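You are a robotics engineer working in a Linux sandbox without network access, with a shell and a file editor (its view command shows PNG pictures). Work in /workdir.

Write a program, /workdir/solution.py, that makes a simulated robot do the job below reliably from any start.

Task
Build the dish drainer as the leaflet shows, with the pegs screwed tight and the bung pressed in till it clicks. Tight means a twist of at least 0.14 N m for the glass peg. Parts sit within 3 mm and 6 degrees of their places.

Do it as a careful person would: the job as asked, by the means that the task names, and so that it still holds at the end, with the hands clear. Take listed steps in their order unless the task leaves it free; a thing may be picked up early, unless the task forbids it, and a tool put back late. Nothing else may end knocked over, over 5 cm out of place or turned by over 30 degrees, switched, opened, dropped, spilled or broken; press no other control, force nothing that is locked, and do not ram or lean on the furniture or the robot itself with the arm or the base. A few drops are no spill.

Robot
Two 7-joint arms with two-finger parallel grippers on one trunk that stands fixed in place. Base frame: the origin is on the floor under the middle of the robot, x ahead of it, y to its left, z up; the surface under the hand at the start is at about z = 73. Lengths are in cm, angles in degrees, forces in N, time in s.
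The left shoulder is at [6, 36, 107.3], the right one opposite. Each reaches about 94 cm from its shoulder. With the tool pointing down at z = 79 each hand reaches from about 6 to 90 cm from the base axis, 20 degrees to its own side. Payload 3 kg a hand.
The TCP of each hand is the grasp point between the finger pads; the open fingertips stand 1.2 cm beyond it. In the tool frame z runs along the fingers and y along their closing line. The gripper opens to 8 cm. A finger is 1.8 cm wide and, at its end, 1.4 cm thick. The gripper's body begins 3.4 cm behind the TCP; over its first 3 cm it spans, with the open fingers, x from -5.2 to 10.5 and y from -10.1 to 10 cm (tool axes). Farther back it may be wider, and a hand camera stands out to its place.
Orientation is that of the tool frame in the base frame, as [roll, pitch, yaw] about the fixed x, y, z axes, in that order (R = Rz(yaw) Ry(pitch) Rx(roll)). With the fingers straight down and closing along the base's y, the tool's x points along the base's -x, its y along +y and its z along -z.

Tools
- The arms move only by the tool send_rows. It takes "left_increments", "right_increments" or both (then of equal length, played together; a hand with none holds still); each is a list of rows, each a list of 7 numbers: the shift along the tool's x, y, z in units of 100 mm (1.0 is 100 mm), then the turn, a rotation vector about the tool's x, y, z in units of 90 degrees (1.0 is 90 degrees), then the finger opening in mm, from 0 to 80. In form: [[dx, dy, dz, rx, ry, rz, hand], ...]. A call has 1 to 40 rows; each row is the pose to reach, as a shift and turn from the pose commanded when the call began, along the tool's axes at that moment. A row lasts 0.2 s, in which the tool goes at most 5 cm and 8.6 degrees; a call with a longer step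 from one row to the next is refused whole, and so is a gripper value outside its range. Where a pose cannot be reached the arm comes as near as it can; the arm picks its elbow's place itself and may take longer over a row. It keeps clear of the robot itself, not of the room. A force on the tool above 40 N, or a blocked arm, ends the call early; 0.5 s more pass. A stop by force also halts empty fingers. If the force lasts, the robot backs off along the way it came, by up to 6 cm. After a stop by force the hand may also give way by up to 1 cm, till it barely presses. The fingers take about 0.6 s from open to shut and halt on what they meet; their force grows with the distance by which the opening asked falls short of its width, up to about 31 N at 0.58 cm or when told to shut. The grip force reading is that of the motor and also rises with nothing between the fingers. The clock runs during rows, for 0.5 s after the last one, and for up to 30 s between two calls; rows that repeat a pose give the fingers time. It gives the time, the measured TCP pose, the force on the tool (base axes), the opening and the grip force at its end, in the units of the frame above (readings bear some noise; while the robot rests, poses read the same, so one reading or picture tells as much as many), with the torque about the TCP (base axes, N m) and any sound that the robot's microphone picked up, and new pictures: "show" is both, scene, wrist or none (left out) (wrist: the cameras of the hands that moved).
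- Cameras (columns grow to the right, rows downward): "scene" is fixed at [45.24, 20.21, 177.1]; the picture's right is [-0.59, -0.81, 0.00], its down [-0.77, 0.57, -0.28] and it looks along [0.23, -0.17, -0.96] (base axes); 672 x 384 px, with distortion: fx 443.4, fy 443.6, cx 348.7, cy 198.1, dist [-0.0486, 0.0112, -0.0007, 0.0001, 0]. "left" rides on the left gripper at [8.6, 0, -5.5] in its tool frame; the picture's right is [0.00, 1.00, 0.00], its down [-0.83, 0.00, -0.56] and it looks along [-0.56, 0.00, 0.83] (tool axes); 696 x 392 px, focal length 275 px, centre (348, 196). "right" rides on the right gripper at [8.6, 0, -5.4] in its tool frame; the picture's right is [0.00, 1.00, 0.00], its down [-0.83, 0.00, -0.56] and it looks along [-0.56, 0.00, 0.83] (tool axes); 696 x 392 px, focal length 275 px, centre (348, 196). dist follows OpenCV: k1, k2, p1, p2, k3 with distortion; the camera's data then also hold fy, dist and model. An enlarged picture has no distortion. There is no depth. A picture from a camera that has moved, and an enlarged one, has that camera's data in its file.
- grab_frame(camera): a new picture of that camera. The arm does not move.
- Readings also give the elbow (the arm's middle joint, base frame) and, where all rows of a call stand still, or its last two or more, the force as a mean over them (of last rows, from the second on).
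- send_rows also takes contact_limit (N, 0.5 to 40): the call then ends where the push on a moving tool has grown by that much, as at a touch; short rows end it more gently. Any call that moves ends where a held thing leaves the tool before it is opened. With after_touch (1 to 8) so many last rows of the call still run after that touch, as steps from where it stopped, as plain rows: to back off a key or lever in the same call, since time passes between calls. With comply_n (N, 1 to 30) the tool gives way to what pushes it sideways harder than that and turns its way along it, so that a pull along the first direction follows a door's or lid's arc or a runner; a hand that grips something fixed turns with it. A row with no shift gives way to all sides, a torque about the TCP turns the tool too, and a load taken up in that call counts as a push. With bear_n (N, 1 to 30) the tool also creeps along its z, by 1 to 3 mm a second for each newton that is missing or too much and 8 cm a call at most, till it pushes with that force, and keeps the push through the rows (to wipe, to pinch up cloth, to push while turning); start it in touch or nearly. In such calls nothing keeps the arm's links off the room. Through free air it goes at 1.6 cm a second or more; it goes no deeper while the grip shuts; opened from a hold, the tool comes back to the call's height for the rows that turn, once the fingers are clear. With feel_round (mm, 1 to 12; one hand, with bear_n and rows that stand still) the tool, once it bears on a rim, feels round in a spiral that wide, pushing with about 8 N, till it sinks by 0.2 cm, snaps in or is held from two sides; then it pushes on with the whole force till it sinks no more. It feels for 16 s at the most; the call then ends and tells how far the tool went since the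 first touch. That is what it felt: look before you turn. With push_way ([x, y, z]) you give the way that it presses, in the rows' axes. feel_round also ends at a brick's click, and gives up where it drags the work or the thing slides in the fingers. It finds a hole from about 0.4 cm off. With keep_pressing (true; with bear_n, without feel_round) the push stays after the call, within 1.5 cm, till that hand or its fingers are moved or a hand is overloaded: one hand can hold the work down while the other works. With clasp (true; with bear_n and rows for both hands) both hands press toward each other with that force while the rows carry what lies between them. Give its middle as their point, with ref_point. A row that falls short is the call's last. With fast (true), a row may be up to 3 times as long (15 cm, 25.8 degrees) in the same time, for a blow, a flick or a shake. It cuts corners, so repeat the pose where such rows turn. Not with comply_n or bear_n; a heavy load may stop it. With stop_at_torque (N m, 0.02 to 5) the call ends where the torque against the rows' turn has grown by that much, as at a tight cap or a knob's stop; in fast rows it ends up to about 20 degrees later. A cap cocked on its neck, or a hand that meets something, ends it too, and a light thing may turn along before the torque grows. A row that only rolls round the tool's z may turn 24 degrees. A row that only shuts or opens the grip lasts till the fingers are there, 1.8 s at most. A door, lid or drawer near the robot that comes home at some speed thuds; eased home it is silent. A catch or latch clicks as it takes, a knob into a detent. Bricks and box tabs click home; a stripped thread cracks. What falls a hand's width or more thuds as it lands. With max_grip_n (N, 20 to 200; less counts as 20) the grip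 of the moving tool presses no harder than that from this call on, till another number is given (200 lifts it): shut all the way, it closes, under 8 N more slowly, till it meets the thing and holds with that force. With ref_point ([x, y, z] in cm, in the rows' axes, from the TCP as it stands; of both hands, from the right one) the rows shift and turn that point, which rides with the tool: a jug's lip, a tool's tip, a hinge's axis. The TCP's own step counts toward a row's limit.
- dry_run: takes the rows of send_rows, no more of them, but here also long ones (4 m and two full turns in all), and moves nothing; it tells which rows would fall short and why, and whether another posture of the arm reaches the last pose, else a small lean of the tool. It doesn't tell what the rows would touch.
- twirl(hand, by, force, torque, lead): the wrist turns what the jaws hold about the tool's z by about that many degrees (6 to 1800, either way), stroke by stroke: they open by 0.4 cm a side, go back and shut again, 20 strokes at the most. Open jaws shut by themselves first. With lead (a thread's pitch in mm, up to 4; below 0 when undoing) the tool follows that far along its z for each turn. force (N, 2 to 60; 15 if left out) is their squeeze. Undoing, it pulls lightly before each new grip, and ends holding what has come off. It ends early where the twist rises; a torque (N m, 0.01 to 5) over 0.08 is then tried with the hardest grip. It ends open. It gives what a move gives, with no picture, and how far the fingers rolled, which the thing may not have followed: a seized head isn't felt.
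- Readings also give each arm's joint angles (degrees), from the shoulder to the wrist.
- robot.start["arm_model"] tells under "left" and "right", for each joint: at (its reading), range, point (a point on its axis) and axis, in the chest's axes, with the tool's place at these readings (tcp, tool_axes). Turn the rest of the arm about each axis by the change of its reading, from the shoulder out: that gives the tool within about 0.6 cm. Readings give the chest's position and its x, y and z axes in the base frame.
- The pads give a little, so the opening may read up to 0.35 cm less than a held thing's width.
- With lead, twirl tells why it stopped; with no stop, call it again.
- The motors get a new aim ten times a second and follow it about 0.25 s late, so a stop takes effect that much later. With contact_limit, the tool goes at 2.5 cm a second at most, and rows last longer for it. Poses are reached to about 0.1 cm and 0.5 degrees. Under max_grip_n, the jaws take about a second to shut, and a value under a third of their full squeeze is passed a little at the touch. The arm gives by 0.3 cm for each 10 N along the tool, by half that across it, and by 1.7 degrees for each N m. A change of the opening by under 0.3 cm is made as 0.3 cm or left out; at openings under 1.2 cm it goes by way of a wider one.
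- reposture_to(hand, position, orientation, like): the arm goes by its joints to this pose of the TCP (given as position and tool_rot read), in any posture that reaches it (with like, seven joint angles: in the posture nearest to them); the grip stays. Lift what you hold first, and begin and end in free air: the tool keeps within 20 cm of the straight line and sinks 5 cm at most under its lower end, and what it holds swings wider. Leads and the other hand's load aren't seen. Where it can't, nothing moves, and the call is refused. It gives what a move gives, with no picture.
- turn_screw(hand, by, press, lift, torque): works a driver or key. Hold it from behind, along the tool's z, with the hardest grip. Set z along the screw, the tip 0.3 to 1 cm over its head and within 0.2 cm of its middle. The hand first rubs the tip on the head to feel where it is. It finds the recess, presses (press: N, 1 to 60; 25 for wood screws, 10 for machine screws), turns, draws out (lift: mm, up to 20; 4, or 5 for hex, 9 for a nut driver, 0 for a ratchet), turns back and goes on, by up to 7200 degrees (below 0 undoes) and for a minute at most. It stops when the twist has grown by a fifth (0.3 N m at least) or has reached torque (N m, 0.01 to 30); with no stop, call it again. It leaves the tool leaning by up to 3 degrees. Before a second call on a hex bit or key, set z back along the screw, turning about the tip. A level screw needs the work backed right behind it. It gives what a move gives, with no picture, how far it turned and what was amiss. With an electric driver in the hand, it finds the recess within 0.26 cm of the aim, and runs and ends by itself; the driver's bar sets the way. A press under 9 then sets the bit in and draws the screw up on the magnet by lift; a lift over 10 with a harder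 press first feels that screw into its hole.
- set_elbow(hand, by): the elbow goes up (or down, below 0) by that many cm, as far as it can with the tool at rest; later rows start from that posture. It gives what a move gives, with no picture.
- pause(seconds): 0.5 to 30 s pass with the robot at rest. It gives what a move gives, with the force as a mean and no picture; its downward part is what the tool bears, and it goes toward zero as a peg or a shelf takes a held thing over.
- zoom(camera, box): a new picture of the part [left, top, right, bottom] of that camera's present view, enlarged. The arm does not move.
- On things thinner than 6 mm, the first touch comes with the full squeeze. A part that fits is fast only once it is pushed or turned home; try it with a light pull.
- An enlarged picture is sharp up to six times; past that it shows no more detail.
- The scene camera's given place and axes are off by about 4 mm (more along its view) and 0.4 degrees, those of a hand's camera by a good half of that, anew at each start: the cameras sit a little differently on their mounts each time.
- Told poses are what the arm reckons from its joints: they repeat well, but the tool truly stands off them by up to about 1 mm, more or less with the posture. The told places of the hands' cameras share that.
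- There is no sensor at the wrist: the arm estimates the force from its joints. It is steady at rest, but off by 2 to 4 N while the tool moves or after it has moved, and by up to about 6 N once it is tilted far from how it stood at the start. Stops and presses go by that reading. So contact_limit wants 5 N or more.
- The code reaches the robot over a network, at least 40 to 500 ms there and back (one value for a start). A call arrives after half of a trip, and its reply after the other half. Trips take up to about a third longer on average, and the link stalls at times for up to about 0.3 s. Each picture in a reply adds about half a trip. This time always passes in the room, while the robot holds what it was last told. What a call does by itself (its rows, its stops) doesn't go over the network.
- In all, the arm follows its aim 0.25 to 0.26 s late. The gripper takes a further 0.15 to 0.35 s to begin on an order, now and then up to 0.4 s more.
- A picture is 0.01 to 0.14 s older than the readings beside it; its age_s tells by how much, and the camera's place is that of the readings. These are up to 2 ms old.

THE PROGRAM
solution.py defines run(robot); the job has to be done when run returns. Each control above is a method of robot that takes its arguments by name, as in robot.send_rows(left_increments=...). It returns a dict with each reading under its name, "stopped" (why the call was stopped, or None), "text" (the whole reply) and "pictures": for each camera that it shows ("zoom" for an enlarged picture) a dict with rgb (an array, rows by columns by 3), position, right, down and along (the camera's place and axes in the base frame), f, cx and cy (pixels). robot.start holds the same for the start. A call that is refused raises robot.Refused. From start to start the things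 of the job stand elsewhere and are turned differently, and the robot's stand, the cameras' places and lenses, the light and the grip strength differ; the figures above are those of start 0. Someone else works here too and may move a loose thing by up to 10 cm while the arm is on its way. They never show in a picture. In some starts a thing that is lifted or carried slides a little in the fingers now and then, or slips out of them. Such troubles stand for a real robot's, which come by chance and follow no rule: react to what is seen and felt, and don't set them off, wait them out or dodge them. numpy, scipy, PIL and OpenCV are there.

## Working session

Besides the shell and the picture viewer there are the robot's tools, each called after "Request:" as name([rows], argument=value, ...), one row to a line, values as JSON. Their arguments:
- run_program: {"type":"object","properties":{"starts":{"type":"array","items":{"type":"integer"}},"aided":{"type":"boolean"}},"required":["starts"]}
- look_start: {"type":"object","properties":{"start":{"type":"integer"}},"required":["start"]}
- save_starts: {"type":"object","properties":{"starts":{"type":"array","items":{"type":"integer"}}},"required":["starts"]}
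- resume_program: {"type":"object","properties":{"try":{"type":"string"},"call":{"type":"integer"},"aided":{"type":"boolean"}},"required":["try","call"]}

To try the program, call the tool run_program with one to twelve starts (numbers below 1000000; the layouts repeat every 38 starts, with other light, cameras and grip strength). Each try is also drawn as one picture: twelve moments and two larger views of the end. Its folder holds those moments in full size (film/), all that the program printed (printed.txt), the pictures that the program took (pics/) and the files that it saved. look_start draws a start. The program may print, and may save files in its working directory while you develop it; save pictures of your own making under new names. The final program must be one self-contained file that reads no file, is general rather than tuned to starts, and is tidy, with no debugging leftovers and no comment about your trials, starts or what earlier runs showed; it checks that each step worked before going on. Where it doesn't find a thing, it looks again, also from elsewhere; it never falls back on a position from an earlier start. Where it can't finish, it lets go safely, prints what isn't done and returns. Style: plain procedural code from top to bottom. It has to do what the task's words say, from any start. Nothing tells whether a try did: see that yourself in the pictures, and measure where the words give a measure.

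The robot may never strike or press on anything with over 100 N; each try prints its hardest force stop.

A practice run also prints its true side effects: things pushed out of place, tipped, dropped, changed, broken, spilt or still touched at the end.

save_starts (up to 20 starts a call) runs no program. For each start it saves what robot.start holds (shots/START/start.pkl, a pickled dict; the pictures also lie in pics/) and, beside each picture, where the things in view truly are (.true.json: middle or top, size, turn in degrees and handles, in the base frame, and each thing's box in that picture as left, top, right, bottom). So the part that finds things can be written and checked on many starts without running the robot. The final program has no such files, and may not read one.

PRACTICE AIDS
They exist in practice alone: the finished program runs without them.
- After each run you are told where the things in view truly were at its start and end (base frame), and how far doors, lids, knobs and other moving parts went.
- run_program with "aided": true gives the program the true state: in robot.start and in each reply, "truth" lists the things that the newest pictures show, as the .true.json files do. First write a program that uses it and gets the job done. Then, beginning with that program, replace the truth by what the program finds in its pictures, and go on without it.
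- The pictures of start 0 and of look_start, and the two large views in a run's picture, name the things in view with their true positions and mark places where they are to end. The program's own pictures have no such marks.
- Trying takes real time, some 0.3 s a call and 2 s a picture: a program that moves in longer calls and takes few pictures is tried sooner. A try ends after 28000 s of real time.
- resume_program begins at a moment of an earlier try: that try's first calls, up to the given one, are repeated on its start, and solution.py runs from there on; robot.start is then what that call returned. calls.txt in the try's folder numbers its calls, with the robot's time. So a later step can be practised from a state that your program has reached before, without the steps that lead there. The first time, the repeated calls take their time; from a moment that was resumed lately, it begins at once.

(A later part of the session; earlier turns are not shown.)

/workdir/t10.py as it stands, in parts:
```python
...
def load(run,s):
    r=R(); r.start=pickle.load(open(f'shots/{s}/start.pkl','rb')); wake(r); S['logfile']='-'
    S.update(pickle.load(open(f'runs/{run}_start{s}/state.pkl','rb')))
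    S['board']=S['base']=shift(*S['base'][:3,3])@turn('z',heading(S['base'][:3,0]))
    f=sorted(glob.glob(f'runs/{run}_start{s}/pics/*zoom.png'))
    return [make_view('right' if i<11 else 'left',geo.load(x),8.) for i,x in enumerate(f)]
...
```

```bash
cd /workdir; cat src/45_find.py src/50_plan.py src/60_handle.py
```

```text
# ---------------------------------------------------------------- finding the parts

def specks(kind, count=70):
    """Points spread through the part, many of them near its ends, and the material of each."""
    chance = np.random.default_rng(0)
    pieces = KIT[kind]["pieces"]
    sizes = np.array([np.linalg.norm(np.ptp(corners, axis=0)) for corners, _ in pieces])
    groups = {}
    for (corners, material), size in zip(pieces, sizes):
        n = int(round(count * size / sizes.sum()))
        a, b = corners[chance.integers(len(corners), size=(2, n))]
        points = a + chance.beta(0.4, 0.4, (n, 1)) * (b - a)
        if kind == "rail":  # or a pose that bridges two rails would seem as good
            points[n // 3:, 0] = np.linspace(-10, 10, n - n // 3)
        points += (corners.mean(0) - points) * np.minimum(0.2 / np.ptp(corners, axis=0), 0.5)
        groups.setdefault(material, []).append(points - middle_of(kind))
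    return [(np.vstack(points), material) for material, points in groups.items()]


def evidence(view, material, others):
    """For each pixel, from -1 to 1, whether it speaks against or for the material; nan where it can't tell."""
    hidden = hidden_mask(view) > 0
    if material == "pale":  # it shows against the board, not against the table or the base
        like, against = mask_of(view, "white"), 1
        dim = paint(view, [carry(S["board"], BOARD * (0.97, 0.99, 0))]) > paint(view, [carry(S["base"], BASE["pieces"][0][0])], 2)
        hidden |= ((like > 0.3) & ~dim) | (paint(view, stand_of("divider")) > 0)
    else:
        like = mask_of(view, material)
        against = 0.15 + 0.85 * np.maximum(mask_of(view, "board"), mask_of(view, "white"))
    like = np.clip(1.5 * like, 0, 1)
    image = (like - against * (1 - like)) * (1 - paint(view, others, 1))
    return np.where(hidden, np.nan, image).astype(np.float32)


def poses_of(rest, x):
    """Poses from rows of: the middle's place, a lean about x and y, a yaw."""
    T = np.tile(np.eye(4), (len(x), 1, 1))
    lean = Rotation.from_rotvec(x[:, 3:6] * (1, 1, 0), degrees=True)
    T[:, :3, :3] = (lean * Rotation.from_rotvec(x[:, 3:6] * (0, 0, 1), degrees=True)).as_matrix() @ rest[:3, :3]
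    T[:, :3, 3] = x[:, :3]
    return T


def agreement(groups, T, views, images):
    """How well the pictures bear out each of the poses T, from -1 to 1; each material has to show."""
    shares = []
    for points, material in groups:
        world = points @ T[:, :3, :3].transpose(0, 2, 1) + T[:, None, :3, 3]
        values = np.hstack([sample(image[material], np.clip(project(view, world), -9, 999), np.nan)
                            for view, image in zip(views, images)])
        seen = np.isfinite(values).sum(1)
        weight = np.maximum(seen + 0.15 * (values.shape[1] - seen), len(points) * min(len(views), 1.5))
        shares.append(np.nansum(values, 1) / weight)
    return (np.mean(shares, 0) + np.min(shares, 0)) / 2


def search(kind, views, others=(), near=None):
    """Poses, best first, at which the part's colours fill the places where the views would show it."""
    chance = np.random.default_rng(len(others))
    groups = specks(kind)
    images = [{m: evidence(view, m, others) for m in {m for _, m in groups}} for view in views]
    widened = [{m: cv2.dilate(np.nan_to_num(e), np.ones((5, 5))) + 0 * e for m, e in image.items()} for image in images]
    ground = relief([])
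    found = []
    for rest in KIT[kind]["rests"]:
        height = carry(resting(kind, rest, 0, 0, 0), middle_of(kind))[2]

        def merit(x, maps):
            gap = x[:, 2] - height - level_at(ground, x)
            return (agreement(groups, poses_of(rest, x), views, maps)
                    - 0.004 * np.hypot(x[:, 3], x[:, 4]) - 0.04 * np.abs(gap) - np.maximum(-gap - 1, 0))

        guesses = [np.zeros((0, 6))]
        for (view, image), (points, material) in itertools.product(zip(views, images), groups):
            pixels = np.argwhere(np.nan_to_num(image[material]) > 0.6)[:, ::-1]
            if len(pixels) > 5:
                x = np.zeros((10000, 6))
                x[:, 5] = chance.uniform(-180, 180, len(x))
                x[::3, 5] = heading(S["board"][:3, 0]) + 90 * np.round(x[::3, 5] / 90)
                arm = np.einsum("nij,nj->ni", poses_of(rest, x)[:, :3, :3], chance.choice(points, len(x)))
                pixels = chance.choice(pixels, len(x))
                for _ in range(2):
                    x[:, :3] = on_level(view, pixels, (level_at(ground, x) + height + arm[:, 2])[:, None]) - arm
                guesses.append(x)
        x = np.vstack(guesses)
        local = carry(inv(S["board"]), x[:, :3])
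        keep = (np.abs(local[:, 1]) < TABLE[:, 1].max()) & ((local[:, 0] < 19) | (np.abs(local[:, 1]) > 22))
        x = x[keep if near is None else keep & (np.linalg.norm(x[:, :2] - near[:2], axis=1) < near[2])]
        if len(x):
            x = chance.permutation(x)[:8000]
            x = x[np.argsort(-merit(x, widened))[:24]]
            if kind == "divider" and rest is UPRIGHT:  # seen edge on it hardly shows, so its stand is tried too
                x[-1] = *stand_of(kind)[0].mean(0)[:2], S["board"][2, 3] + height, 0, 0, heading(S["board"][:3, 1])
            for scale in 0.8 ** np.arange(12):
                steps = chance.normal(size=(len(x), 24, 6)) * scale * np.array([0.6, 0.6, 0.3, 3, 3, 8])
                steps *= chance.random(steps.shape) < 0.6
                steps[:, 0] = 0
                tried = x[:, None] + steps
                values = merit(tried.reshape(-1, 6), images).reshape(len(x), -1)
                x = tried[np.arange(len(x)), values.argmax(1)]
            poses = poses_of(rest, x) @ shift(*-middle_of(kind))
            chosen = []
            for i in np.argsort(-values.max(1)):
                if len(chosen) < 3 and all(apart(kind, poses[i], poses[j]) > 0.8 for j in chosen):
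                    chosen.append(i)
            found += [(values[i].max(), poses[i]) for i in chosen]
    return sorted(found, key=lambda pair: -pair[0])


def twins_of(kind):
    return np.array([turn("z", 360 * k / KIT[kind]["twins"]) for k in range(KIT[kind]["twins"])])


def apart(kind, A, B):
    """How far, at the most, a point of the part lies from its like, between two poses."""
    corners = corners_of(kind)
    if KIT[kind]["twins"] > 2:
        corners = corners * (0, 0, 1)
    return min(np.linalg.norm(carry(A, corners) - carry(B @ twin, corners), axis=1).max()
               for twin in twins_of(kind)[:2])


def levelled(kind, pose):
    """The nearest pose, with the same middle, in which the part would rest on a level top."""
    up = pose[2, :3]
    if KIT[kind]["twins"] > 2 and abs(up[2]) < 0.7:
        up = unit(up * (1, 1, 0))
    else:
        up = np.sign(up) * (np.abs(up) == np.abs(up).max())
    up, middle = pose[:3, :3] @ up, carry(pose, middle_of(kind))
    return shift(*middle) @ turn(unit(np.cross(up, UP)), angle(up, UP)) @ shift(*-middle) @ pose


def refit(kind, pose, views, play=0.6, others=()):
    """Fits a part that stands or lies somewhere: level, unless a tilt suits the views clearly better."""
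    pivot = shift(*carry(pose, middle_of(kind)))
    level = levelled(kind, pose)
    for _ in range(2):
        gap = headroom(relief([]), carry(level, corners_of(kind)))
        down = abs(gap) < 0.4 and (kind, round(level[2, 2])) != ("hoop", 1)
        spread = (1, 1, 0.2 * (not down), 0, 0, 10)
        level, quality = fit(KIT[kind], raised(level, -gap * down), views, spread, play, pivot, others)
        if down:
            break
    if quality < 0.9:
        tilted, better = fit(KIT[kind], pose, views, (1, 1, 0.3, 6, 6, 10), play, pivot, others)
        if better > quality + 0.1:
            return tilted, better
    return level, quality


def marks_seen(kind, pose, views):
    """From -1 to 1, whether the holes that this pose would show are there."""
    shape = {"pieces": [], "rims": KIT[kind].get("rims", ())}
    found = []
    for view in views:
        near = max(1.5, 0.08 * view["f"] / np.linalg.norm(eye(view)[:3, 3] - pose[:3, 3]))
        pairs = match(view, outline(view, shape, pose, hidden_mask(view)), pose, round(2 * near))
        found += list(np.abs(misses(view, pairs, pose)) < near)
    return (2 * sum(found) - len(found)) / max(len(found), 30 * len(views))


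def stand_of(kind):
    """The stand that hides the divider's lower end."""
    return [carry(S["board"], piece) for piece in STANDS[kind]] if kind == "divider" else []


def find(kind, views, known=(), near=None):
    """The pose of one more part of this kind in the views, or None."""
    others = [piece for part in known for piece in pieces_of(part)]
    colours = {material for _, material in KIT[kind]["pieces"]}
    alike = [piece for part in known if KIT[part["kind"]]["pieces"][0][1] in colours for piece in pieces_of(part)]
    ground, judged = relief([]), [(0.7, 0, None)]

    def judge(value, guess):
        pose, quality = refit(kind, guess, views, 0.6, (others if kind != "hoop" else []) + stand_of(kind))
        gap = headroom(ground, carry(pose, corners_of(kind)))
        total = value + quality + 0.5 * marks_seen(kind, pose, views) - 0.3 * min(abs(gap), 1)
        note("   guess", kind, "%.2f %.2f %.2f" % (value, quality, total), carry(pose, middle_of(kind)), pose[:3, 2]) if S.get("verbose") else 0  # dbg
        if quality > 0.35 and all(np.linalg.norm(centre_of(p) - carry(pose, middle_of(kind))) > 1 for p in known):
            judged.append((total, value, pose))

    guesses = search(kind, views, alike, near)
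    for value, guess in guesses:
        if value > max(0.25, guesses[0][0] - 0.2):
            judge(value, guess)
    merit, value, best = max(judged, key=lambda entry: entry[0])
    if kind == "rail" and best is not None:  # its four long sides differ only in their holes
        for roll in (90, 180, 270):
            judge(value, best @ shift(0, 0, 1) @ turn("x", roll) @ shift(0, 0, -1))
        merit, value, best = max(judged, key=lambda entry: entry[0])
    note("find", kind, "%.2f" % merit, *((carry(best, middle_of(kind)), best[:3, 2], "yaw %.1f" % heading(best[:3, 0])) if best is not None else ()))  # dbg
    return best


def look_around(target, distance, span, hand=None):
    """Views of a place, `span` to each side, from up to three directions."""
    hand = hand or min(HANDS, key=lambda h: np.linalg.norm(target - S["shoulder"][h]))
    heights, views = surroundings(grow=4), []
    for yaws in ((-80, -55, -30), (0,), (80, 55, 30)):
        for yaw, lean, farther in itertools.product(yaws, (0, 15, 30), (0, 7)):
            T = viewpoint(hand, target, distance + farther, yaw, lean)
            if strain(hand, T) < 3 and room(hand, T[None], hand_points(8), heights)[0] > 1.5:
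                bring_in(hand, T, 8.0)
                views.append(look(hand, target + block((-span, span), (-span, span), (0,))))
                break
    return views


def survey(hand, place):
    """Looks over a part of the table and notes the parts whose places aren't known."""
    target = carry(S["board"], place)
    views = look_around(target, 38, 30, hand)
    for kind in KIT:
        for part in S["parts"]:
            if views and part["kind"] == kind and part["pose"] is None:
                part["pose"] = find(kind, views, standing(), (target[0], target[1], 30))
                if part["pose"] is None:
                    break
                part["seen"] = centre_of(part)


def inspect(part):
    """Looks closely, from several sides, where the part was last seen. Returns whether it is there."""
    part["pose"], target = None, part["seen"]
    size = np.linalg.norm(np.ptp(corners_of(part["kind"]), axis=0)) / 2
    views = look_around(target, 20 + size / 2, size + 3)
    if views:
        part["pose"] = find(part["kind"], views, standing(), (target[0], target[1], size + 4))
    if part["pose"] is not None:
        part["seen"], part["inspected"] = centre_of(part), True
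    return part["pose"] is not None


def locate(part):
    """Looks for a part, first round its last place and then all over the table."""
    places = [(x, y, 0) for x in (0, -24) for y in (-30, 0, 30)] + [(20, -40, 0), (20, 40, 0)]
    if part["seen"] is not None:
        last = carry(inv(S["board"]), part["seen"]) * (1, 1, 0)
        places = [last] + sorted(places, key=lambda place: np.linalg.norm(place - last))
    for place in places:
        part["pose"] = None
        survey(None, place)
        if part["pose"] is not None and inspect(part):
            return True
    return False


# ---------------------------------------------------------------- choosing hands and grips

BACK = shift(0, 0, -3.0)  # the last stretch, along the fingers
ON_PAD = [(0, 0.3), (0, 0.6), (0, 0.95), (0.45, 0.6), (-0.45, 0.6), (0.45, 0.9), (-0.45, 0.9), (0.7, 1.05), (-0.7, 1.05)]


def grips_of(kind):
    """The tool poses, in the part's frame, at which the hand's body keeps clear of it; their spans and costs."""
    if kind not in S["grips"]:
        grips, points = [], filling(kind)
        flips = (0,) if KIT[kind]["twins"] > 2 else (0, 180)
        for point, closing, width, opening, widest, choices, cost in HOLDS[kind]:
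            for slant, flip, (x, z) in itertools.product(np.arange(-172.5, 181, 7.5), flips, ON_PAD[:choices]):
                if abs(slant) <= widest:
                    G = facing((0, 0, 0), flip + 90 * (closing == "x"), slant) @ shift(-x, 0, -z)
                    G = shift(*point) @ turn("x", 90 * (closing == "z")) @ G
                    q = carry(inv(G), points)
                    if not any(np.any((q[:, 0] > xs[0] - 0.3) & (q[:, 0] < xs[1] + 0.3) & (np.abs(q[:, 1]) < ys[1] + 0.3)
                                      & (q[:, 2] < zs[1] + 0.4)) for xs, ys, zs in HAND_BOXES):
                        grips.append((G, (width, opening), cost + min(abs(slant), 60) / 25 + 2 * np.hypot(x, z - 0.3)))
        S["grips"][kind] = [np.array(column) for column in zip(*grips)]
    return S["grips"][kind]


def access(kind, pose, heights):
    """For each hand and grip, the cost of holding the part at this pose, and the best tool pose for it."""
    grips, spans, _ = grips_of(kind)
    tools = (pose @ twins_of(kind))[None] @ grips[:, None]
    costs = np.full((2,) + tools.shape[:2], np.inf)
    for h, hand in enumerate(HANDS):
        steep = (tools[..., 2, 2] < -0.45) & (np.abs(tools[..., 2, 1]) < 0.5)
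        T = tools[steep]
        costs[h][steep] = (strain(hand, T) + 0.3 * np.minimum(strain(hand, raised(T @ BACK, 6)), 10)
                           + (np.arccos(np.clip(-T[:, 2, 2], -1, 1)) / 0.6) ** 2)
        for opening in set(spans[:, 1]):
            pick = np.isfinite(costs[h]) & (spans[:, 1:] == opening)
            if pick.any():
                free = np.minimum(*[room(hand, T, hand_points(opening), heights)
                                    for T in (tools[pick], tools[pick] @ BACK)])
                costs[h][pick] += np.where(free < 0.08, np.inf, 3 * np.maximum(0.5 - free, 0))
    best = costs.argmin(2)
    return costs.min(2), tools[np.arange(len(grips)), best]


def lay_bys(part, heights):
    """Free poses in which the part can be set down between two grips."""
    kind = part["kind"]
    rests = {"rail": KIT["rail"]["rests"][:1 if part["pose"][2, 2] > 0.7 else 4],  # to roll it, it is stood on end
             "peg": KIT["peg"]["rests"][:1 if part["pose"][2, 2] > 0.7 else 2], "holder": KIT["holder"]["rests"][:3],
             "bung": [turn("y", tilt) for tilt in (0, 10, 90, 105)]}.get(kind, [])  # a tilted bung settles by itself
    spots = [(-21, -8), (-21, 8)] + [(-20, y) for y in (0, -16, 16)] + [(-28, y) for y in (-8, 8)]
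    wide = cv2.dilate(heights, np.ones((13, 13), np.uint8))
    poses = []
    for rest in rests:
        upright = rest[2, 2] > 0.999
        for yaw in range(0, 360, 45) if not upright else (0,) if KIT[kind]["twins"] > 2 else (0, 60, 90, 120):
            level = S["board"][2, 3] - BOARD_THICKNESS
            here = [resting(kind, turn("z", yaw) @ rest, *carry(S["board"], (x, y, 0))[:2], level) for x, y in spots]
            poses += [T for T in here if level_at(wide, carry(T, filling(kind))).max() < level + 0.05][:7 if upright else 2]
    return poses


def route(part, goal, heights, detours=True):
    """The first leg of the best way to bring the part to the goal (None: to any lay-by), or None if there is none.

    A leg has the hand, the part's width, the tool poses at which it is taken and left, and the whole way's cost."""
    kind = part["kind"]
    grips, spans, grip_costs = grips_of(kind)
    for skew in (0, -10, 10, -20, 20) if kind == "bung" else (0,):  # so small a part turns in the closing jaws
        pose = shift(*centre_of(part)) @ turn("z", skew) @ shift(*-centre_of(part)) @ part["pose"]
        places = [pose] + ([] if goal is None else [goal])
        options = [access(kind, pose, heights) for pose in places]
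        if np.isfinite(options[0][0]).any():
            break
    else:
        return None
    if goal is not None:
        askew = (kind == "peg") * (np.abs(grips[:, 2, 2]) < 0.999)  # a peg is turned by the wrist
        options[1] = (options[1][0] + np.where(askew, np.inf, grip_costs), options[1][1])
    if goal is None or (detours and np.min(options[0][0] + options[1][0] + grip_costs) > 5):
        places += lay_bys(part, heights)
        options += [access(kind, pose, heights) for pose in places[len(options):]]
    costs = np.array([cost + 3 * (k > 1 and 0.1 < abs(places[k][2, 2]) < 0.99) for k, (cost, _) in enumerate(options)])
    legs = np.array([np.min(cost + costs + grip_costs, axis=(1, 2)) for cost in costs]) + 4
    to_go = np.where(np.arange(len(places)) == 1, 0, np.inf) if goal is not None else np.zeros(len(places))
    for _ in range(3):
        to_go = np.minimum(to_go, np.min(legs + to_go, axis=1))
    if len(places) < 2 or not np.isfinite(legs[0, 1:] + to_go[1:]).any():
        return None
    k = 1 + np.argmin(legs[0, 1:] + to_go[1:])
    h, g = np.unravel_index(np.argmin(costs[0] + costs[k] + grip_costs), costs[0].shape)
    return {"hand": HANDS[h], "span": spans[g], "take": options[0][1][h, g], "leave": options[k][1][h, g],
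            "grip": grips[g], "last": goal is not None and k == 1, "cost": legs[0, k] + to_go[k]}


# ---------------------------------------------------------------- taking and leaving

def in_front(view, part):
    """The pieces of other parts that are nearer to the camera than this one."""
    distance = np.linalg.norm(centre_of(part) - eye(view)[:3, 3])
    return [piece for piece in silhouettes(part) if np.linalg.norm(piece.mean(0) - eye(view)[:3, 3]) < distance]


def holding(hand):
    """Whether the fingers are still as far apart as the part is wide; if not, the part counts as lost."""
    part = S["held"].get(hand)
    if part and reading(hand, "width") < max(part["width"] - 0.45, 0.15):
        note("LOST", part["kind"], S["reply"]["stopped"])  # dbg
        part.update(seen=tool(hand)[:3, 3] * (1, 1, 0) + UP * S["board"][2, 3], pose=None, inspected=False)
        del S["held"][hand]
    return hand in S["held"]


def back_off(hand, opening=None):
    """Draws the open fingers away from what they were round."""
    if opening is not None:
        grip(hand, opening)
    back = tool(hand) @ BACK
    send(hand, line(hand, tool(hand), back, 1.5) + line(hand, back, raised(back, 5)))


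def take(part, leg):
    """Looks at the part once more, grips it and lifts it. Returns whether the hand holds it."""
    hand, kind = leg["hand"], part["kind"]
    width, opening = leg["span"]
    bring_in(hand, raised(leg["take"] @ BACK, 5), opening)
    view = look(hand, np.vstack(pieces_of(part)), 2.0)
    pose, quality = fit(KIT[kind], part["pose"], [view], (0.5, 0.5, 0.02, 0.2, 0.2, 3), 0.7, shift(*centre_of(part)),
                        in_front(view, part) + stand_of(kind))
    note("take", kind, hand, "q%.2f" % quality, as_six(inv(part["pose"]) @ pose), pose[:3, 3])  # dbg
    if quality < 0.55:
        part["pose"] = None
        return False
    moved, T = apart(kind, pose, part["pose"]), pose @ inv(part["pose"]) @ leg["take"]
    part["pose"], part["seen"] = pose, carry(pose, middle_of(kind))
    if moved > 0.8:
        return False
    move(hand, T @ BACK)
    move(hand, T, step=0.5, contact_limit=8)
    miss = as_six(inv(T) @ tool(hand))
    if np.linalg.norm(miss[:3]) < 0.45 and -0.35 < grip(hand, 0) - width < 0.25:
        S["held"][hand] = part
        part.update(in_hand=inv(leg["grip"] @ nudge(miss * (1, 0, 1, 0, 1, 0))), home=T @ inv(leg["grip"]))
        part.update(width=width, opening=opening, inspected=False)
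        move(hand, raised(tool(hand), 3), step=0.8)
        return holding(hand)
    back_off(hand, opening)
    part["pose"] = None
    return False


def check_grip(hand, view):
    """Finds from the view how the part now lies between the fingers: as it was taken, or slid."""
    part = S["held"][hand]
    shape, pose = KIT[part["kind"]], view["tool"] @ part["in_hand"]
    roll, pitch = {"hoop": (2, 1), "peg": (0.2, 0.2)}.get(part["kind"], (0.3, 1))
    found, quality = fit(shape, pose, [view], (0.04, 0.02, 0.04, roll, 0.6 * pitch, 0.3), 0.3, view["tool"])
    note("in hand", part["kind"], "q%.2f" % quality, as_six(inv(view["tool"]) @ found @ inv(part["in_hand"])))  # dbg
    for drop in (0, 0.6, 1.2) if quality < 0.9 else ():
        start = pose if not drop else view["tool"] @ shift(*-drop * view["tool"][2, :3] * (1, 0, 1)) @ part["in_hand"]
        slid, better = fit(shape, start, [view], (0.1, 0.02, 0.2, roll, 3 * pitch, 0.3), 0.7, view["tool"])
        note("   slid?", "q%.2f" % better, as_six(inv(view["tool"]) @ slid @ inv(part["in_hand"]))) if better > quality + 0.03 else 0  # dbg
        if better > quality + 0.12:
            found, quality = slid, better - 0.1
    if quality > 0.35:
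        part["in_hand"] = inv(view["tool"]) @ found


def let_go(hand):
    part = S["held"].pop(hand)
    part["pose"] = tool(hand) @ part["in_hand"]
    part["seen"] = centre_of(part)
    if part["kind"] == "hoop":  # it comes to rest between the fingers before they open wide
        send(hand, [tool(hand)] * 5, 0.95)
    back_off(hand, part["opening"])


def set_down(hand, target):
    """Stands the held part on the table, at this pose."""
    part = S["held"][hand]
    travel(hand, raised(target, 2) @ inv(part["in_hand"]))
    if holding(hand):
        check_grip(hand, snap(hand))
        T = target @ inv(part["in_hand"])
        move(hand, raised(T, 0.6))
        move(hand, raised(T, -0.15), step=0.15, contact_limit=6)
    if holding(hand):
        let_go(hand)
        part["pose"] = target


def clear_way(part):
    """Moves aside the loose part that most hinders the hand at this one. Returns whether there was one."""
    def ease(neighbour):
        return np.min(access(part["kind"], part["pose"], surroundings(part, neighbour))[0] + grips_of(part["kind"])[2])

    def distance(neighbour):
        return np.linalg.norm(centre_of(neighbour) - centre_of(part))

    loose = [p for p in standing(part) if not p["fitted"] and distance(p) < 16]
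    for neighbour in sorted(loose, key=lambda p: (ease(p), distance(p))):
        leg = route(neighbour, None, surroundings(neighbour))
        note("clear way", neighbour["kind"], centre_of(neighbour), leg is not None)  # dbg
        if leg:
            if take(neighbour, leg):
                set_down(leg["hand"], leg["leave"] @ inv(leg["grip"]))
            return True
    return False


def fetch(parts, goal):
    """Gets one of these like parts into a hand that can fit it. Returns the hand and the part's pose to be, or None."""
    kind = parts[0]["kind"]
    for _ in range(12):
        for part in parts:
            if part["pose"] is None and not part.get("missing"):
                part["missing"] = not locate(part)
            if part["pose"] is not None and kind == "bung" and not part["inspected"] and not inspect(part):
                part["missing"] = not locate(part)
        loose = [part for part in parts if part["pose"] is not None]
        if not loose:
            return None
        direct = [route(part, goal, surroundings(part), False) for part in loose]
        order = np.argsort([leg["cost"] if leg else np.inf for leg in direct], kind="stable")
        for part in [loose[k] for k in order]:
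            leg = route(part, goal, surroundings(part))
            if leg:
                break
        if leg:
            note("leg", kind, leg["hand"], "%.1f" % leg["cost"], leg["last"], lean_and_yaw(leg["hand"], leg["take"]), lean_and_yaw(leg["hand"], leg["leave"]))  # dbg
        if not leg:
            if not clear_way(loose[0]):
                return None
        elif take(part, leg):
            if leg["last"]:
                return leg["hand"], leg["leave"] @ inv(leg["grip"])
            set_down(leg["hand"], leg["leave"] @ inv(leg["grip"]))
    return None
```

```bash
cd /workdir; grep -n "#9[6-9] \|#10[0-9] \|#11[0-2] " runs/016_start3/log.txt | cut -c1-330; ls runs/016_start3 runs/016_start3/film; sed -n 94,104p runs/016_start3/calls.txt | cut -c1-400
```

```text
150:195.6 #96    r 8 [72.26  2.02 85.41] y30 t0 e [0.03 0.02 0.28] [-0.  -0.1 -0.4] F [ 0.9 -3.1  4.7] T [0.3  0.32 0.04] w 1.77 q [ 35  54  -8  67   7  58  -3  32 -20 119] contact=7 
151:195.6 #96 insert peg short -0.12 of 0.5
152:257.4 #97    r 0 [72.27  1.98 85.22] y-81 t0 e [0. 0. 0.] [0. 0. 0.] F [ 1.9 -2.   1. ] T [ 0.23  0.28 -0.02] w 2.89 q [ 39  56 -14  66  13  60 105  31 -18 118] twirl fingers rolled: 1010.0 | strokes: 7
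153:307.5 #98    r 0 [72.32  1.93 84.9 ] y-21 t1 e [0. 0. 0.] [0. 0. 0.] F [ 0.5  0.4 -0.1] T [ 0.    0.   -0.04] w 0.0 q [ 32  55  -2  66   2  59  50  32 -20 118] twirl fingers rolled: 492.0 | strokes: 4 | stopped: the grip shut on nothing
154:309.7 #99    r 0 [72.32  1.93 84.9 ] y-21 t1 e [0. 0. 0.] [0. 0. 0.] F [ 0.4  0.5 -0.1] T [ 0.    0.   -0.04] w 0.0 q [ 32  55  -2  66   2  59  50  32 -20 118] twirl fingers rolled: 0.0 | strokes: 0 | stopped: the jaws are shut, and hold nothing
155:311.9 #100    r 0 [72.32  1.93 84.9 ] y-21 t1 e [0. 0. 0.] [0. 0. 0.] F [0.5 0.4 0. ] T [-0.01  0.01 -0.05] w 0.0 q [ 32  55  -2  66   2  59  50  32 -20 118] twirl fingers rolled: 0.0 | strokes: 0 | stopped: the jaws are shut, and hold nothing
156:313.2 #101    r 1 [72.33  1.92 84.9 ] y-21 t1 e [ 0.01 -0.01  0.  ] [0. 0. 0.] F [0.4 0.5 0. ] T [-0.01  0.01 -0.05] w 3.2 q [ 32  55  -2  66   2  59  50  32 -20 118]  
157:314.8 #102    r 5 [72.29  1.92 92.84] y-21 t1 e [-0.06 -0.04 -0.06] [ 0. -0. -0.] F [ 1.2 -0.5  1.1] T [0.12 0.14 0.04] w 3.2 q [ 32  49  -3  65   2  67  50  31 -21 122]  
158:314.8 #103 pic right d0103 f275 w 3.2
159:314.8 #103 base q0.01 [ 0.02  0.05  0.    0.   -0.    0.  ] [ 0.27  0.34  0.04  0.    0.   -0.21]
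160:314.8 #103 in place peg q0.05 [ 0.01 -0.01  0.46  0.28  0.47 -0.  ]
161:316.9 #104    r 5 [51.72  8.82 96.38] y-0 t8 e [-0.02  0.05  0.04] [ 0.2 -0.1 -0.2] F [ 1.9 -0.5  0.7] T [0.06 0.08 0.  ] w 3.2 q [ 44  20   1 110  -9  45  52  19 -23 134] fast=True 
162:316.9 #105 pic right d0105 f275 w 3.2
163:316.9 #105 find base q0.86 [65.45 10.11 74.01  0.    0.   -1.93]
164:319.7 #106    r 5 [67.86  7.17 96.14] y-55 t0 e [ 0.05 -0.01 -0.05] [-0.2  0.3  0. ] F [ 3.3 -0.5 -0.5] T [ 0.14  0.33 -0.01] w 7.99 q [ 39  45  -6  68   5  68  88  28 -19 124] fast=True 
165:319.7 #107 pic right d0107 f371 w 7.99
166:321.6 #108    r 5 [65.8   3.03 96.21] y0 t0 e [ 0.06 -0.03  0.02] [ 0.  -0.3  0.4] F [ 0.7 -1.   0. ] T [-0.01  0.07 -0.07] w 7.99 q [ 31  35   2  84  -2  61  34  27 -23 128] fast=True 
167:321.6 #109 pic right d0109 f514 w 7.99
168:323.8 #110    r 6 [69.86 -1.74 96.22] y80 t0 e [-0.06  0.05  0.03] [-0.1  0.  -0.1] F [ 1.3 -1.6  0.1] T [ 0.15  0.2  -0.05] w 7.99 q [ 17  38  15  80 -10  63 -46  30 -26 127] fast=True 
169:323.8 #111 pic right d0111 f446 w 7.99
170:323.8 #111 in place peg q0.72 [-0.    0.01 -0.16 -0.01  0.22 -0.  ]
171:323.8 #111 in place peg q0.81 [-0.01  0.01 -0.09  0.02 -0.    0.  ]
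172:323.8 #111 in place peg q0.67 [ 0.04 -0.02 -0.05  0.12  0.44  0.  ]
173:326.5 #112    r 7 [ 52.9  -34.42 102.85] y-0 t0 e [-0.1   0.04 -0.1 ] [ 0.   0.1 -0.1] F [ 3.5 -1.   0.2] T [ 0.08  0.35 -0.06] w 7.99 q [  1 -10   1 137   0  53   2   8 -36 140] fast=True 
runs/016_start3:
calls.txt
cp_ready.pkl
cp_s0.pkl
cp_s1.pkl
d0003.jpg
d0017.jpg
d0019.jpg
d0021.jpg
d0034.jpg
d0036.jpg
d0038.jpg
d0042.jpg
d0049.jpg
d0058.jpg
d0060.jpg
d0066.jpg
d0072.jpg
d0078.jpg
d0086.jpg
d0088.jpg
d0094.jpg
d0103.jpg
d0105.jpg
d0107.jpg
d0109.jpg
d0111.jpg
film
film.png
log.txt
pics
printed.txt
solution.py

runs/016_start3/film:
00_0s.png
01_11s.png
02_50s.png
03_62s.png
04_104s.png
05_117s.png
06_136s.png
07_155s.png
08_173s.png
09_193s.png
10_308s.png
11_327s.png
94 191.8 s zoom
95 193.3 s send_rows
96 195.6 s send_rows
97 257.4 s twirl
98 307.5 s twirl
99 309.7 s twirl
100 311.9 s twirl
101 313.2 s send_rows
102 314.8 s send_rows
103 315.0 s zoom
104 316.9 s send_rows
```

```bash
cd /workdir; grep -h "twirl" runs/016_start*/log.txt | sed 's/.*twirl //' | sed 's/fingers rolled: [0-9.]* | strokes: [0-9]*//' | sort | uniq -c | sort -rn | head -20; grep -l "shut on nothing" runs/*/log.txt
```

```text
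     45 
     42  | stopped: the twist at the wrist rose to the torque asked for
      2  | stopped: the jaws are shut, and hold nothing
      2  | stopped: it turns too hard, or the strokes slip, at about 0.23 N m
      1  | stopped: the grip shut on nothing
runs/016_start3/log.txt
```

```bash
cd /workdir; cat t13.py; grep -n "find bung" runs/016_start19/log.txt; ls runs/016_start19/*.pkl; python3 - <<'E'
import json,glob
for s in range(20):
    f=glob.glob(f'shots/{s}/pics/*scene*.true.json')[0]
    t=json.load(open(f))
    t=t if isinstance(t,list) else t.get('things',t)
    for e in t:
        if 'bung' in e['name'] or e['name'].startswith('base') or 'drainer' in e['name']: print(s,{k:v for k,v in e.items() if k!='box'})
E
```

```text
from t10 import *
def scene(s):
    r=R(); r.start=pickle.load(open(f'shots/{s}/start.pkl','rb')); wake(r); S['logfile']='-'
    tr=truth(s); pg=[t['centre'] for t in tr if 'peg' in t['name']]; B=np.array([min(c[0] for c in pg)+10.5,pg[0][1]+33.5,74]); S['board']=S['base']=shift(*B)
    P=[('peg',shift(*B+(-10.5+5.8*k,-33.5,0))) for k in range(4)]+[('hoop',shift(*B+(8,21.6+3.2*k,.4))) for k in range(5)]+[('divider',shift(*B+(-7.3,22.8,0))@turn('z',90))]
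    for t in tr:
        for k in ('rail','bung','holder'):
            if k in t['name']:
                tilt=t['tilt'] if t['tilt']>80 else 0
                rest=turn('z',t['yaw']+(90 if k=='holder' else 0))@turn('x' if k=='rail' else 'y',180 if tilt>150 else 90 if tilt else 0)
                P.append((k,shift(*t['centre'])@rest@shift(*-middle_of(k))))
    S['parts']=[{'kind':k,'pose':T} for k,T in P]
def goals():
    B=S['base']
    return [('rail',B@shift(x,3.5,1.6)@turn('z',90)) for x in (5.5,-5.5)]+[('peg',B@shift(x,y,3.6)) for x in (5.5,-5.5) for y in STUD_Y]+[('hoop',B@shift(0,3.5+y,2.1)) for y in HOOP_HOLES]+[('bung',B@shift(*DRAIN[:2],.8)),('holder',B@shift(*FRAME,.8)),('divider',B@shift(*FRAME,1.1)@turn('z',90))]
def desc(T): return 'y%.0f/%.0f'%(heading(-T[:3,0]),angle(-UP,T[:3,2]))
if __name__=='__main__':
  for s in map(int,sys.argv[1:]):
    scene(s); t0=time.time(); out=[]
    for kind,goal in goals():
        ps=[p for p in S['parts'] if p['kind']==kind and not p.get('done')]
        if not ps: continue
        p=min(ps,key=lambda p:(p['pose'][1,3]*(-1 if kind=='rail' else 1)+p['pose'][0,3]*.01)); o=kind[:3]+':'
        for k in range(5):
            leg=route(p,goal,surroundings(p))
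            if leg is None:
                o+='NONE'
                if kind=='rail':
                    leg=route(p,goal,surroundings(*[q for q in S['parts'] if q['kind']=='peg'],p)); o+='(ok w/o pegs)' if leg else ''
                break
            G=leg['grip']; o+='%s[%.1f %s>%s s%.1f] '%(leg['hand'][0],leg['cost'],desc(leg['take']),desc(leg['leave']),carry(G,(0,0,.3))[0])
            if leg['last']: break
            p['pose']=leg['leave']@inv(G)
        p['pose']=goal; p['done']=1; out.append(o)
    print(s,S['base'][:2,3],'%.0fs'%(time.time()-t0),'; '.join(out))
31:26.1 #21 find bung 1.67 [ 93.12 -37.1   74.21] [ 0.34 -0.94 -0.  ] yaw -160.4
515:1058.2 #325 find bung 2.07 [ 93.19 -37.04  74.19] [ 0.3  -0.95 -0.  ] yaw -162.7
runs/016_start19/cp_ready.pkl
runs/016_start19/cp_s0.pkl
runs/016_start19/cp_s1.pkl
runs/016_start19/cp_s10.pkl
runs/016_start19/cp_s2.pkl
runs/016_start19/cp_s3.pkl
runs/016_start19/cp_s4.pkl
runs/016_start19/cp_s5.pkl
runs/016_start19/cp_s6.pkl
runs/016_start19/cp_s7.pkl
runs/016_start19/cp_s8.pkl
runs/016_start19/cp_s9.pkl
0 {'name': 'drain bung', 'centre': [75.4, -38.7, 75.1], 'size': [2.4, 2.4, 2.2], 'yaw': 101.0, 'tilt': 0, 'foot_top_z': [74.0, 76.2]}
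0 {'name': 'drainer base', 'centre': [71.5, -1.5, 76.2], 'size': [32.0, 19.0, 4.5], 'yaw': -90.0, 'tilt': 0, 'foot_top_z': [74.0, 78.5]}
1 {'name': 'drain bung', 'centre': [88.5, -37.4, 74.2], 'size': [2.4, 2.4, 2.2], 'yaw': 30.0, 'tilt': 8, 'foot_top_z': [72.9, 75.5]}
1 {'name': 'drainer base', 'centre': [71.5, -1.5, 76.2], 'size': [32.0, 19.0, 4.5], 'yaw': -90.0, 'tilt': 0, 'foot_top_z': [74.0, 78.5]}
2 {'name': 'drain bung', 'centre': [92.0, -30.6, 75.1], 'size': [2.4, 2.4, 2.2], 'yaw': -76.0, 'tilt': 0, 'foot_top_z': [74.0, 76.2]}
3 {'name': 'drain bung', 'centre': [77.4, -23.6, 75.1], 'size': [2.4, 2.4, 2.2], 'yaw': 1.0, 'tilt': 3, 'foot_top_z': [73.9, 76.3]}
3 {'name': 'drainer base', 'centre': [66.5, 8.5, 76.2], 'size': [32.0, 19.0, 4.5], 'yaw': -90.0, 'tilt': 0, 'foot_top_z': [74.0, 78.5]}
4 {'name': 'drain bung', 'centre': [83.7, -35.8, 74.1], 'size': [2.4, 2.4, 2.2], 'yaw': -137.0, 'tilt': 0, 'foot_top_z': [73.0, 75.2]}
4 {'name': 'drainer base', 'centre': [66.5, 3.5, 76.2], 'size': [32.0, 19.0, 4.5], 'yaw': -90.0, 'tilt': 0, 'foot_top_z': [74.0, 78.5]}
5 {'name': 'drain bung', 'centre': [83.4, -39.9, 74.2], 'size': [2.4, 2.4, 2.2], 'yaw': 109.0, 'tilt': 9, 'foot_top_z': [72.9, 75.5]}
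6 {'name': 'drain bung', 'centre': [84.4, -22.6, 74.2], 'size': [2.4, 2.4, 2.2], 'yaw': -94.0, 'tilt': 90, 'foot_top_z': [72.6, 75.8]}
6 {'name': 'drainer base', 'centre': [66.5, 3.5, 76.2], 'size': [32.0, 19.0, 4.5], 'yaw': -90.0, 'tilt': 0, 'foot_top_z': [74.0, 78.5]}
7 {'name': 'drain bung', 'centre': [82.1, -25.0, 75.1], 'size': [2.4, 2.4, 2.2], 'yaw': 26.0, 'tilt': 0, 'foot_top_z': [74.0, 76.2]}
7 {'name': 'drainer base', 'centre': [66.5, 3.5, 76.2], 'size': [32.0, 19.0, 4.5], 'yaw': -90.0, 'tilt': 0, 'foot_top_z': [74.0, 78.5]}
8 {'name': 'drain bung', 'centre': [84.1, -46.6, 74.2], 'size': [2.4, 2.4, 2.2], 'yaw': -144.0, 'tilt': 90, 'foot_top_z': [72.5, 75.8]}
8 {'name': 'drainer base', 'centre': [66.5, -6.5, 76.2], 'size': [32.0, 19.0, 4.5], 'yaw': -90.0, 'tilt': 0, 'foot_top_z': [74.0, 78.5]}
9 {'name': 'drain bung', 'centre': [64.5, -29.1, 75.1], 'size': [2.4, 2.4, 2.2], 'yaw': -125.0, 'tilt': 0, 'foot_top_z': [74.0, 76.2]}
9 {'name': 'drainer base', 'centre': [76.5, 8.5, 76.2], 'size': [32.0, 19.0, 4.5], 'yaw': -90.0, 'tilt': 0, 'foot_top_z': [74.0, 78.5]}
10 {'name': 'drain bung', 'centre': [79.3, -35.0, 75.2], 'size': [2.4, 2.4, 2.2], 'yaw': 90.0, 'tilt': 0, 'foot_top_z': [74.1, 76.3]}
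11 {'name': 'drain bung', 'centre': [55.0, -32.4, 74.2], 'size': [2.4, 2.4, 2.2], 'yaw': -89.0, 'tilt': 90, 'foot_top_z': [72.8, 75.6]}
11 {'name': 'drainer base', 'centre': [71.5, 3.5, 76.2], 'size': [32.0, 19.0, 4.5], 'yaw': -90.0, 'tilt': 0, 'foot_top_z': [74.0, 78.5]}
12 {'name': 'drain bung', 'centre': [90.8, -29.1, 75.1], 'size': [2.4, 2.4, 2.2], 'yaw': -104.0, 'tilt': 0, 'foot_top_z': [74.0, 76.2]}
12 {'name': 'drainer base', 'centre': [76.5, 8.5, 76.2], 'size': [32.0, 19.0, 4.5], 'yaw': -90.0, 'tilt': 0, 'foot_top_z': [74.0, 78.5]}
13 {'name': 'drain bung', 'centre': [81.6, -38.3, 74.1], 'size': [2.4, 2.4, 2.2], 'yaw': 100.0, 'tilt': 180, 'foot_top_z': [73.0, 75.2]}
13 {'name': 'drainer base', 'centre': [66.5, 3.5, 76.2], 'size': [32.0, 19.0, 4.5], 'yaw': -90.0, 'tilt': 0, 'foot_top_z': [74.0, 78.5]}
14 {'name': 'drain bung', 'centre': [91.9, -27.0, 75.1], 'size': [2.4, 2.4, 2.2], 'yaw': 73.0, 'tilt': 0, 'foot_top_z': [74.0, 76.2]}
15 {'name': 'drain bung', 'centre': [78.0, -47.0, 74.2], 'size': [2.4, 2.4, 2.2], 'yaw': 1.0, 'tilt': 90, 'foot_top_z': [72.8, 75.6]}
16 {'name': 'drain bung', 'centre': [78.3, -43.9, 75.1], 'size': [2.4, 2.4, 2.2], 'yaw': -95.0, 'tilt': 0, 'foot_top_z': [74.0, 76.2]}
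16 {'name': 'drainer base', 'centre': [66.5, -6.5, 76.2], 'size': [32.0, 19.0, 4.5], 'yaw': -90.0, 'tilt': 0, 'foot_top_z': [74.0, 78.5]}
17 {'name': 'drain bung', 'centre': [62.0, -43.4, 74.1], 'size': [2.4, 2.4, 2.2], 'yaw': 56.0, 'tilt': 180, 'foot_top_z': [73.0, 75.2]}
17 {'name': 'drainer base', 'centre': [71.5, -1.5, 76.2], 'size': [32.0, 19.0, 4.5], 'yaw': -90.0, 'tilt': 0, 'foot_top_z': [74.0, 78.5]}
18 {'name': 'drain bung', 'centre': [74.6, -47.0, 74.2], 'size': [2.4, 2.4, 2.2], 'yaw': 0.0, 'tilt': 90, 'foot_top_z': [72.5, 75.9]}
18 {'name': 'drainer base', 'centre': [66.5, -6.5, 76.2], 'size': [32.0, 19.0, 4.5], 'yaw': -90.0, 'tilt': 0, 'foot_top_z': [74.0, 78.5]}
19 {'name': 'drain bung', 'centre': [93.2, -37.0, 74.2], 'size': [2.4, 2.4, 2.2], 'yaw': 17.0, 'tilt': 90, 'foot_top_z': [72.5, 75.8]}
19 {'name': 'drainer base', 'centre': [76.5, 3.5, 76.2], 'size': [32.0, 19.0, 4.5], 'yaw': -90.0, 'tilt': 0, 'foot_top_z': [74.0, 78.5]}
```

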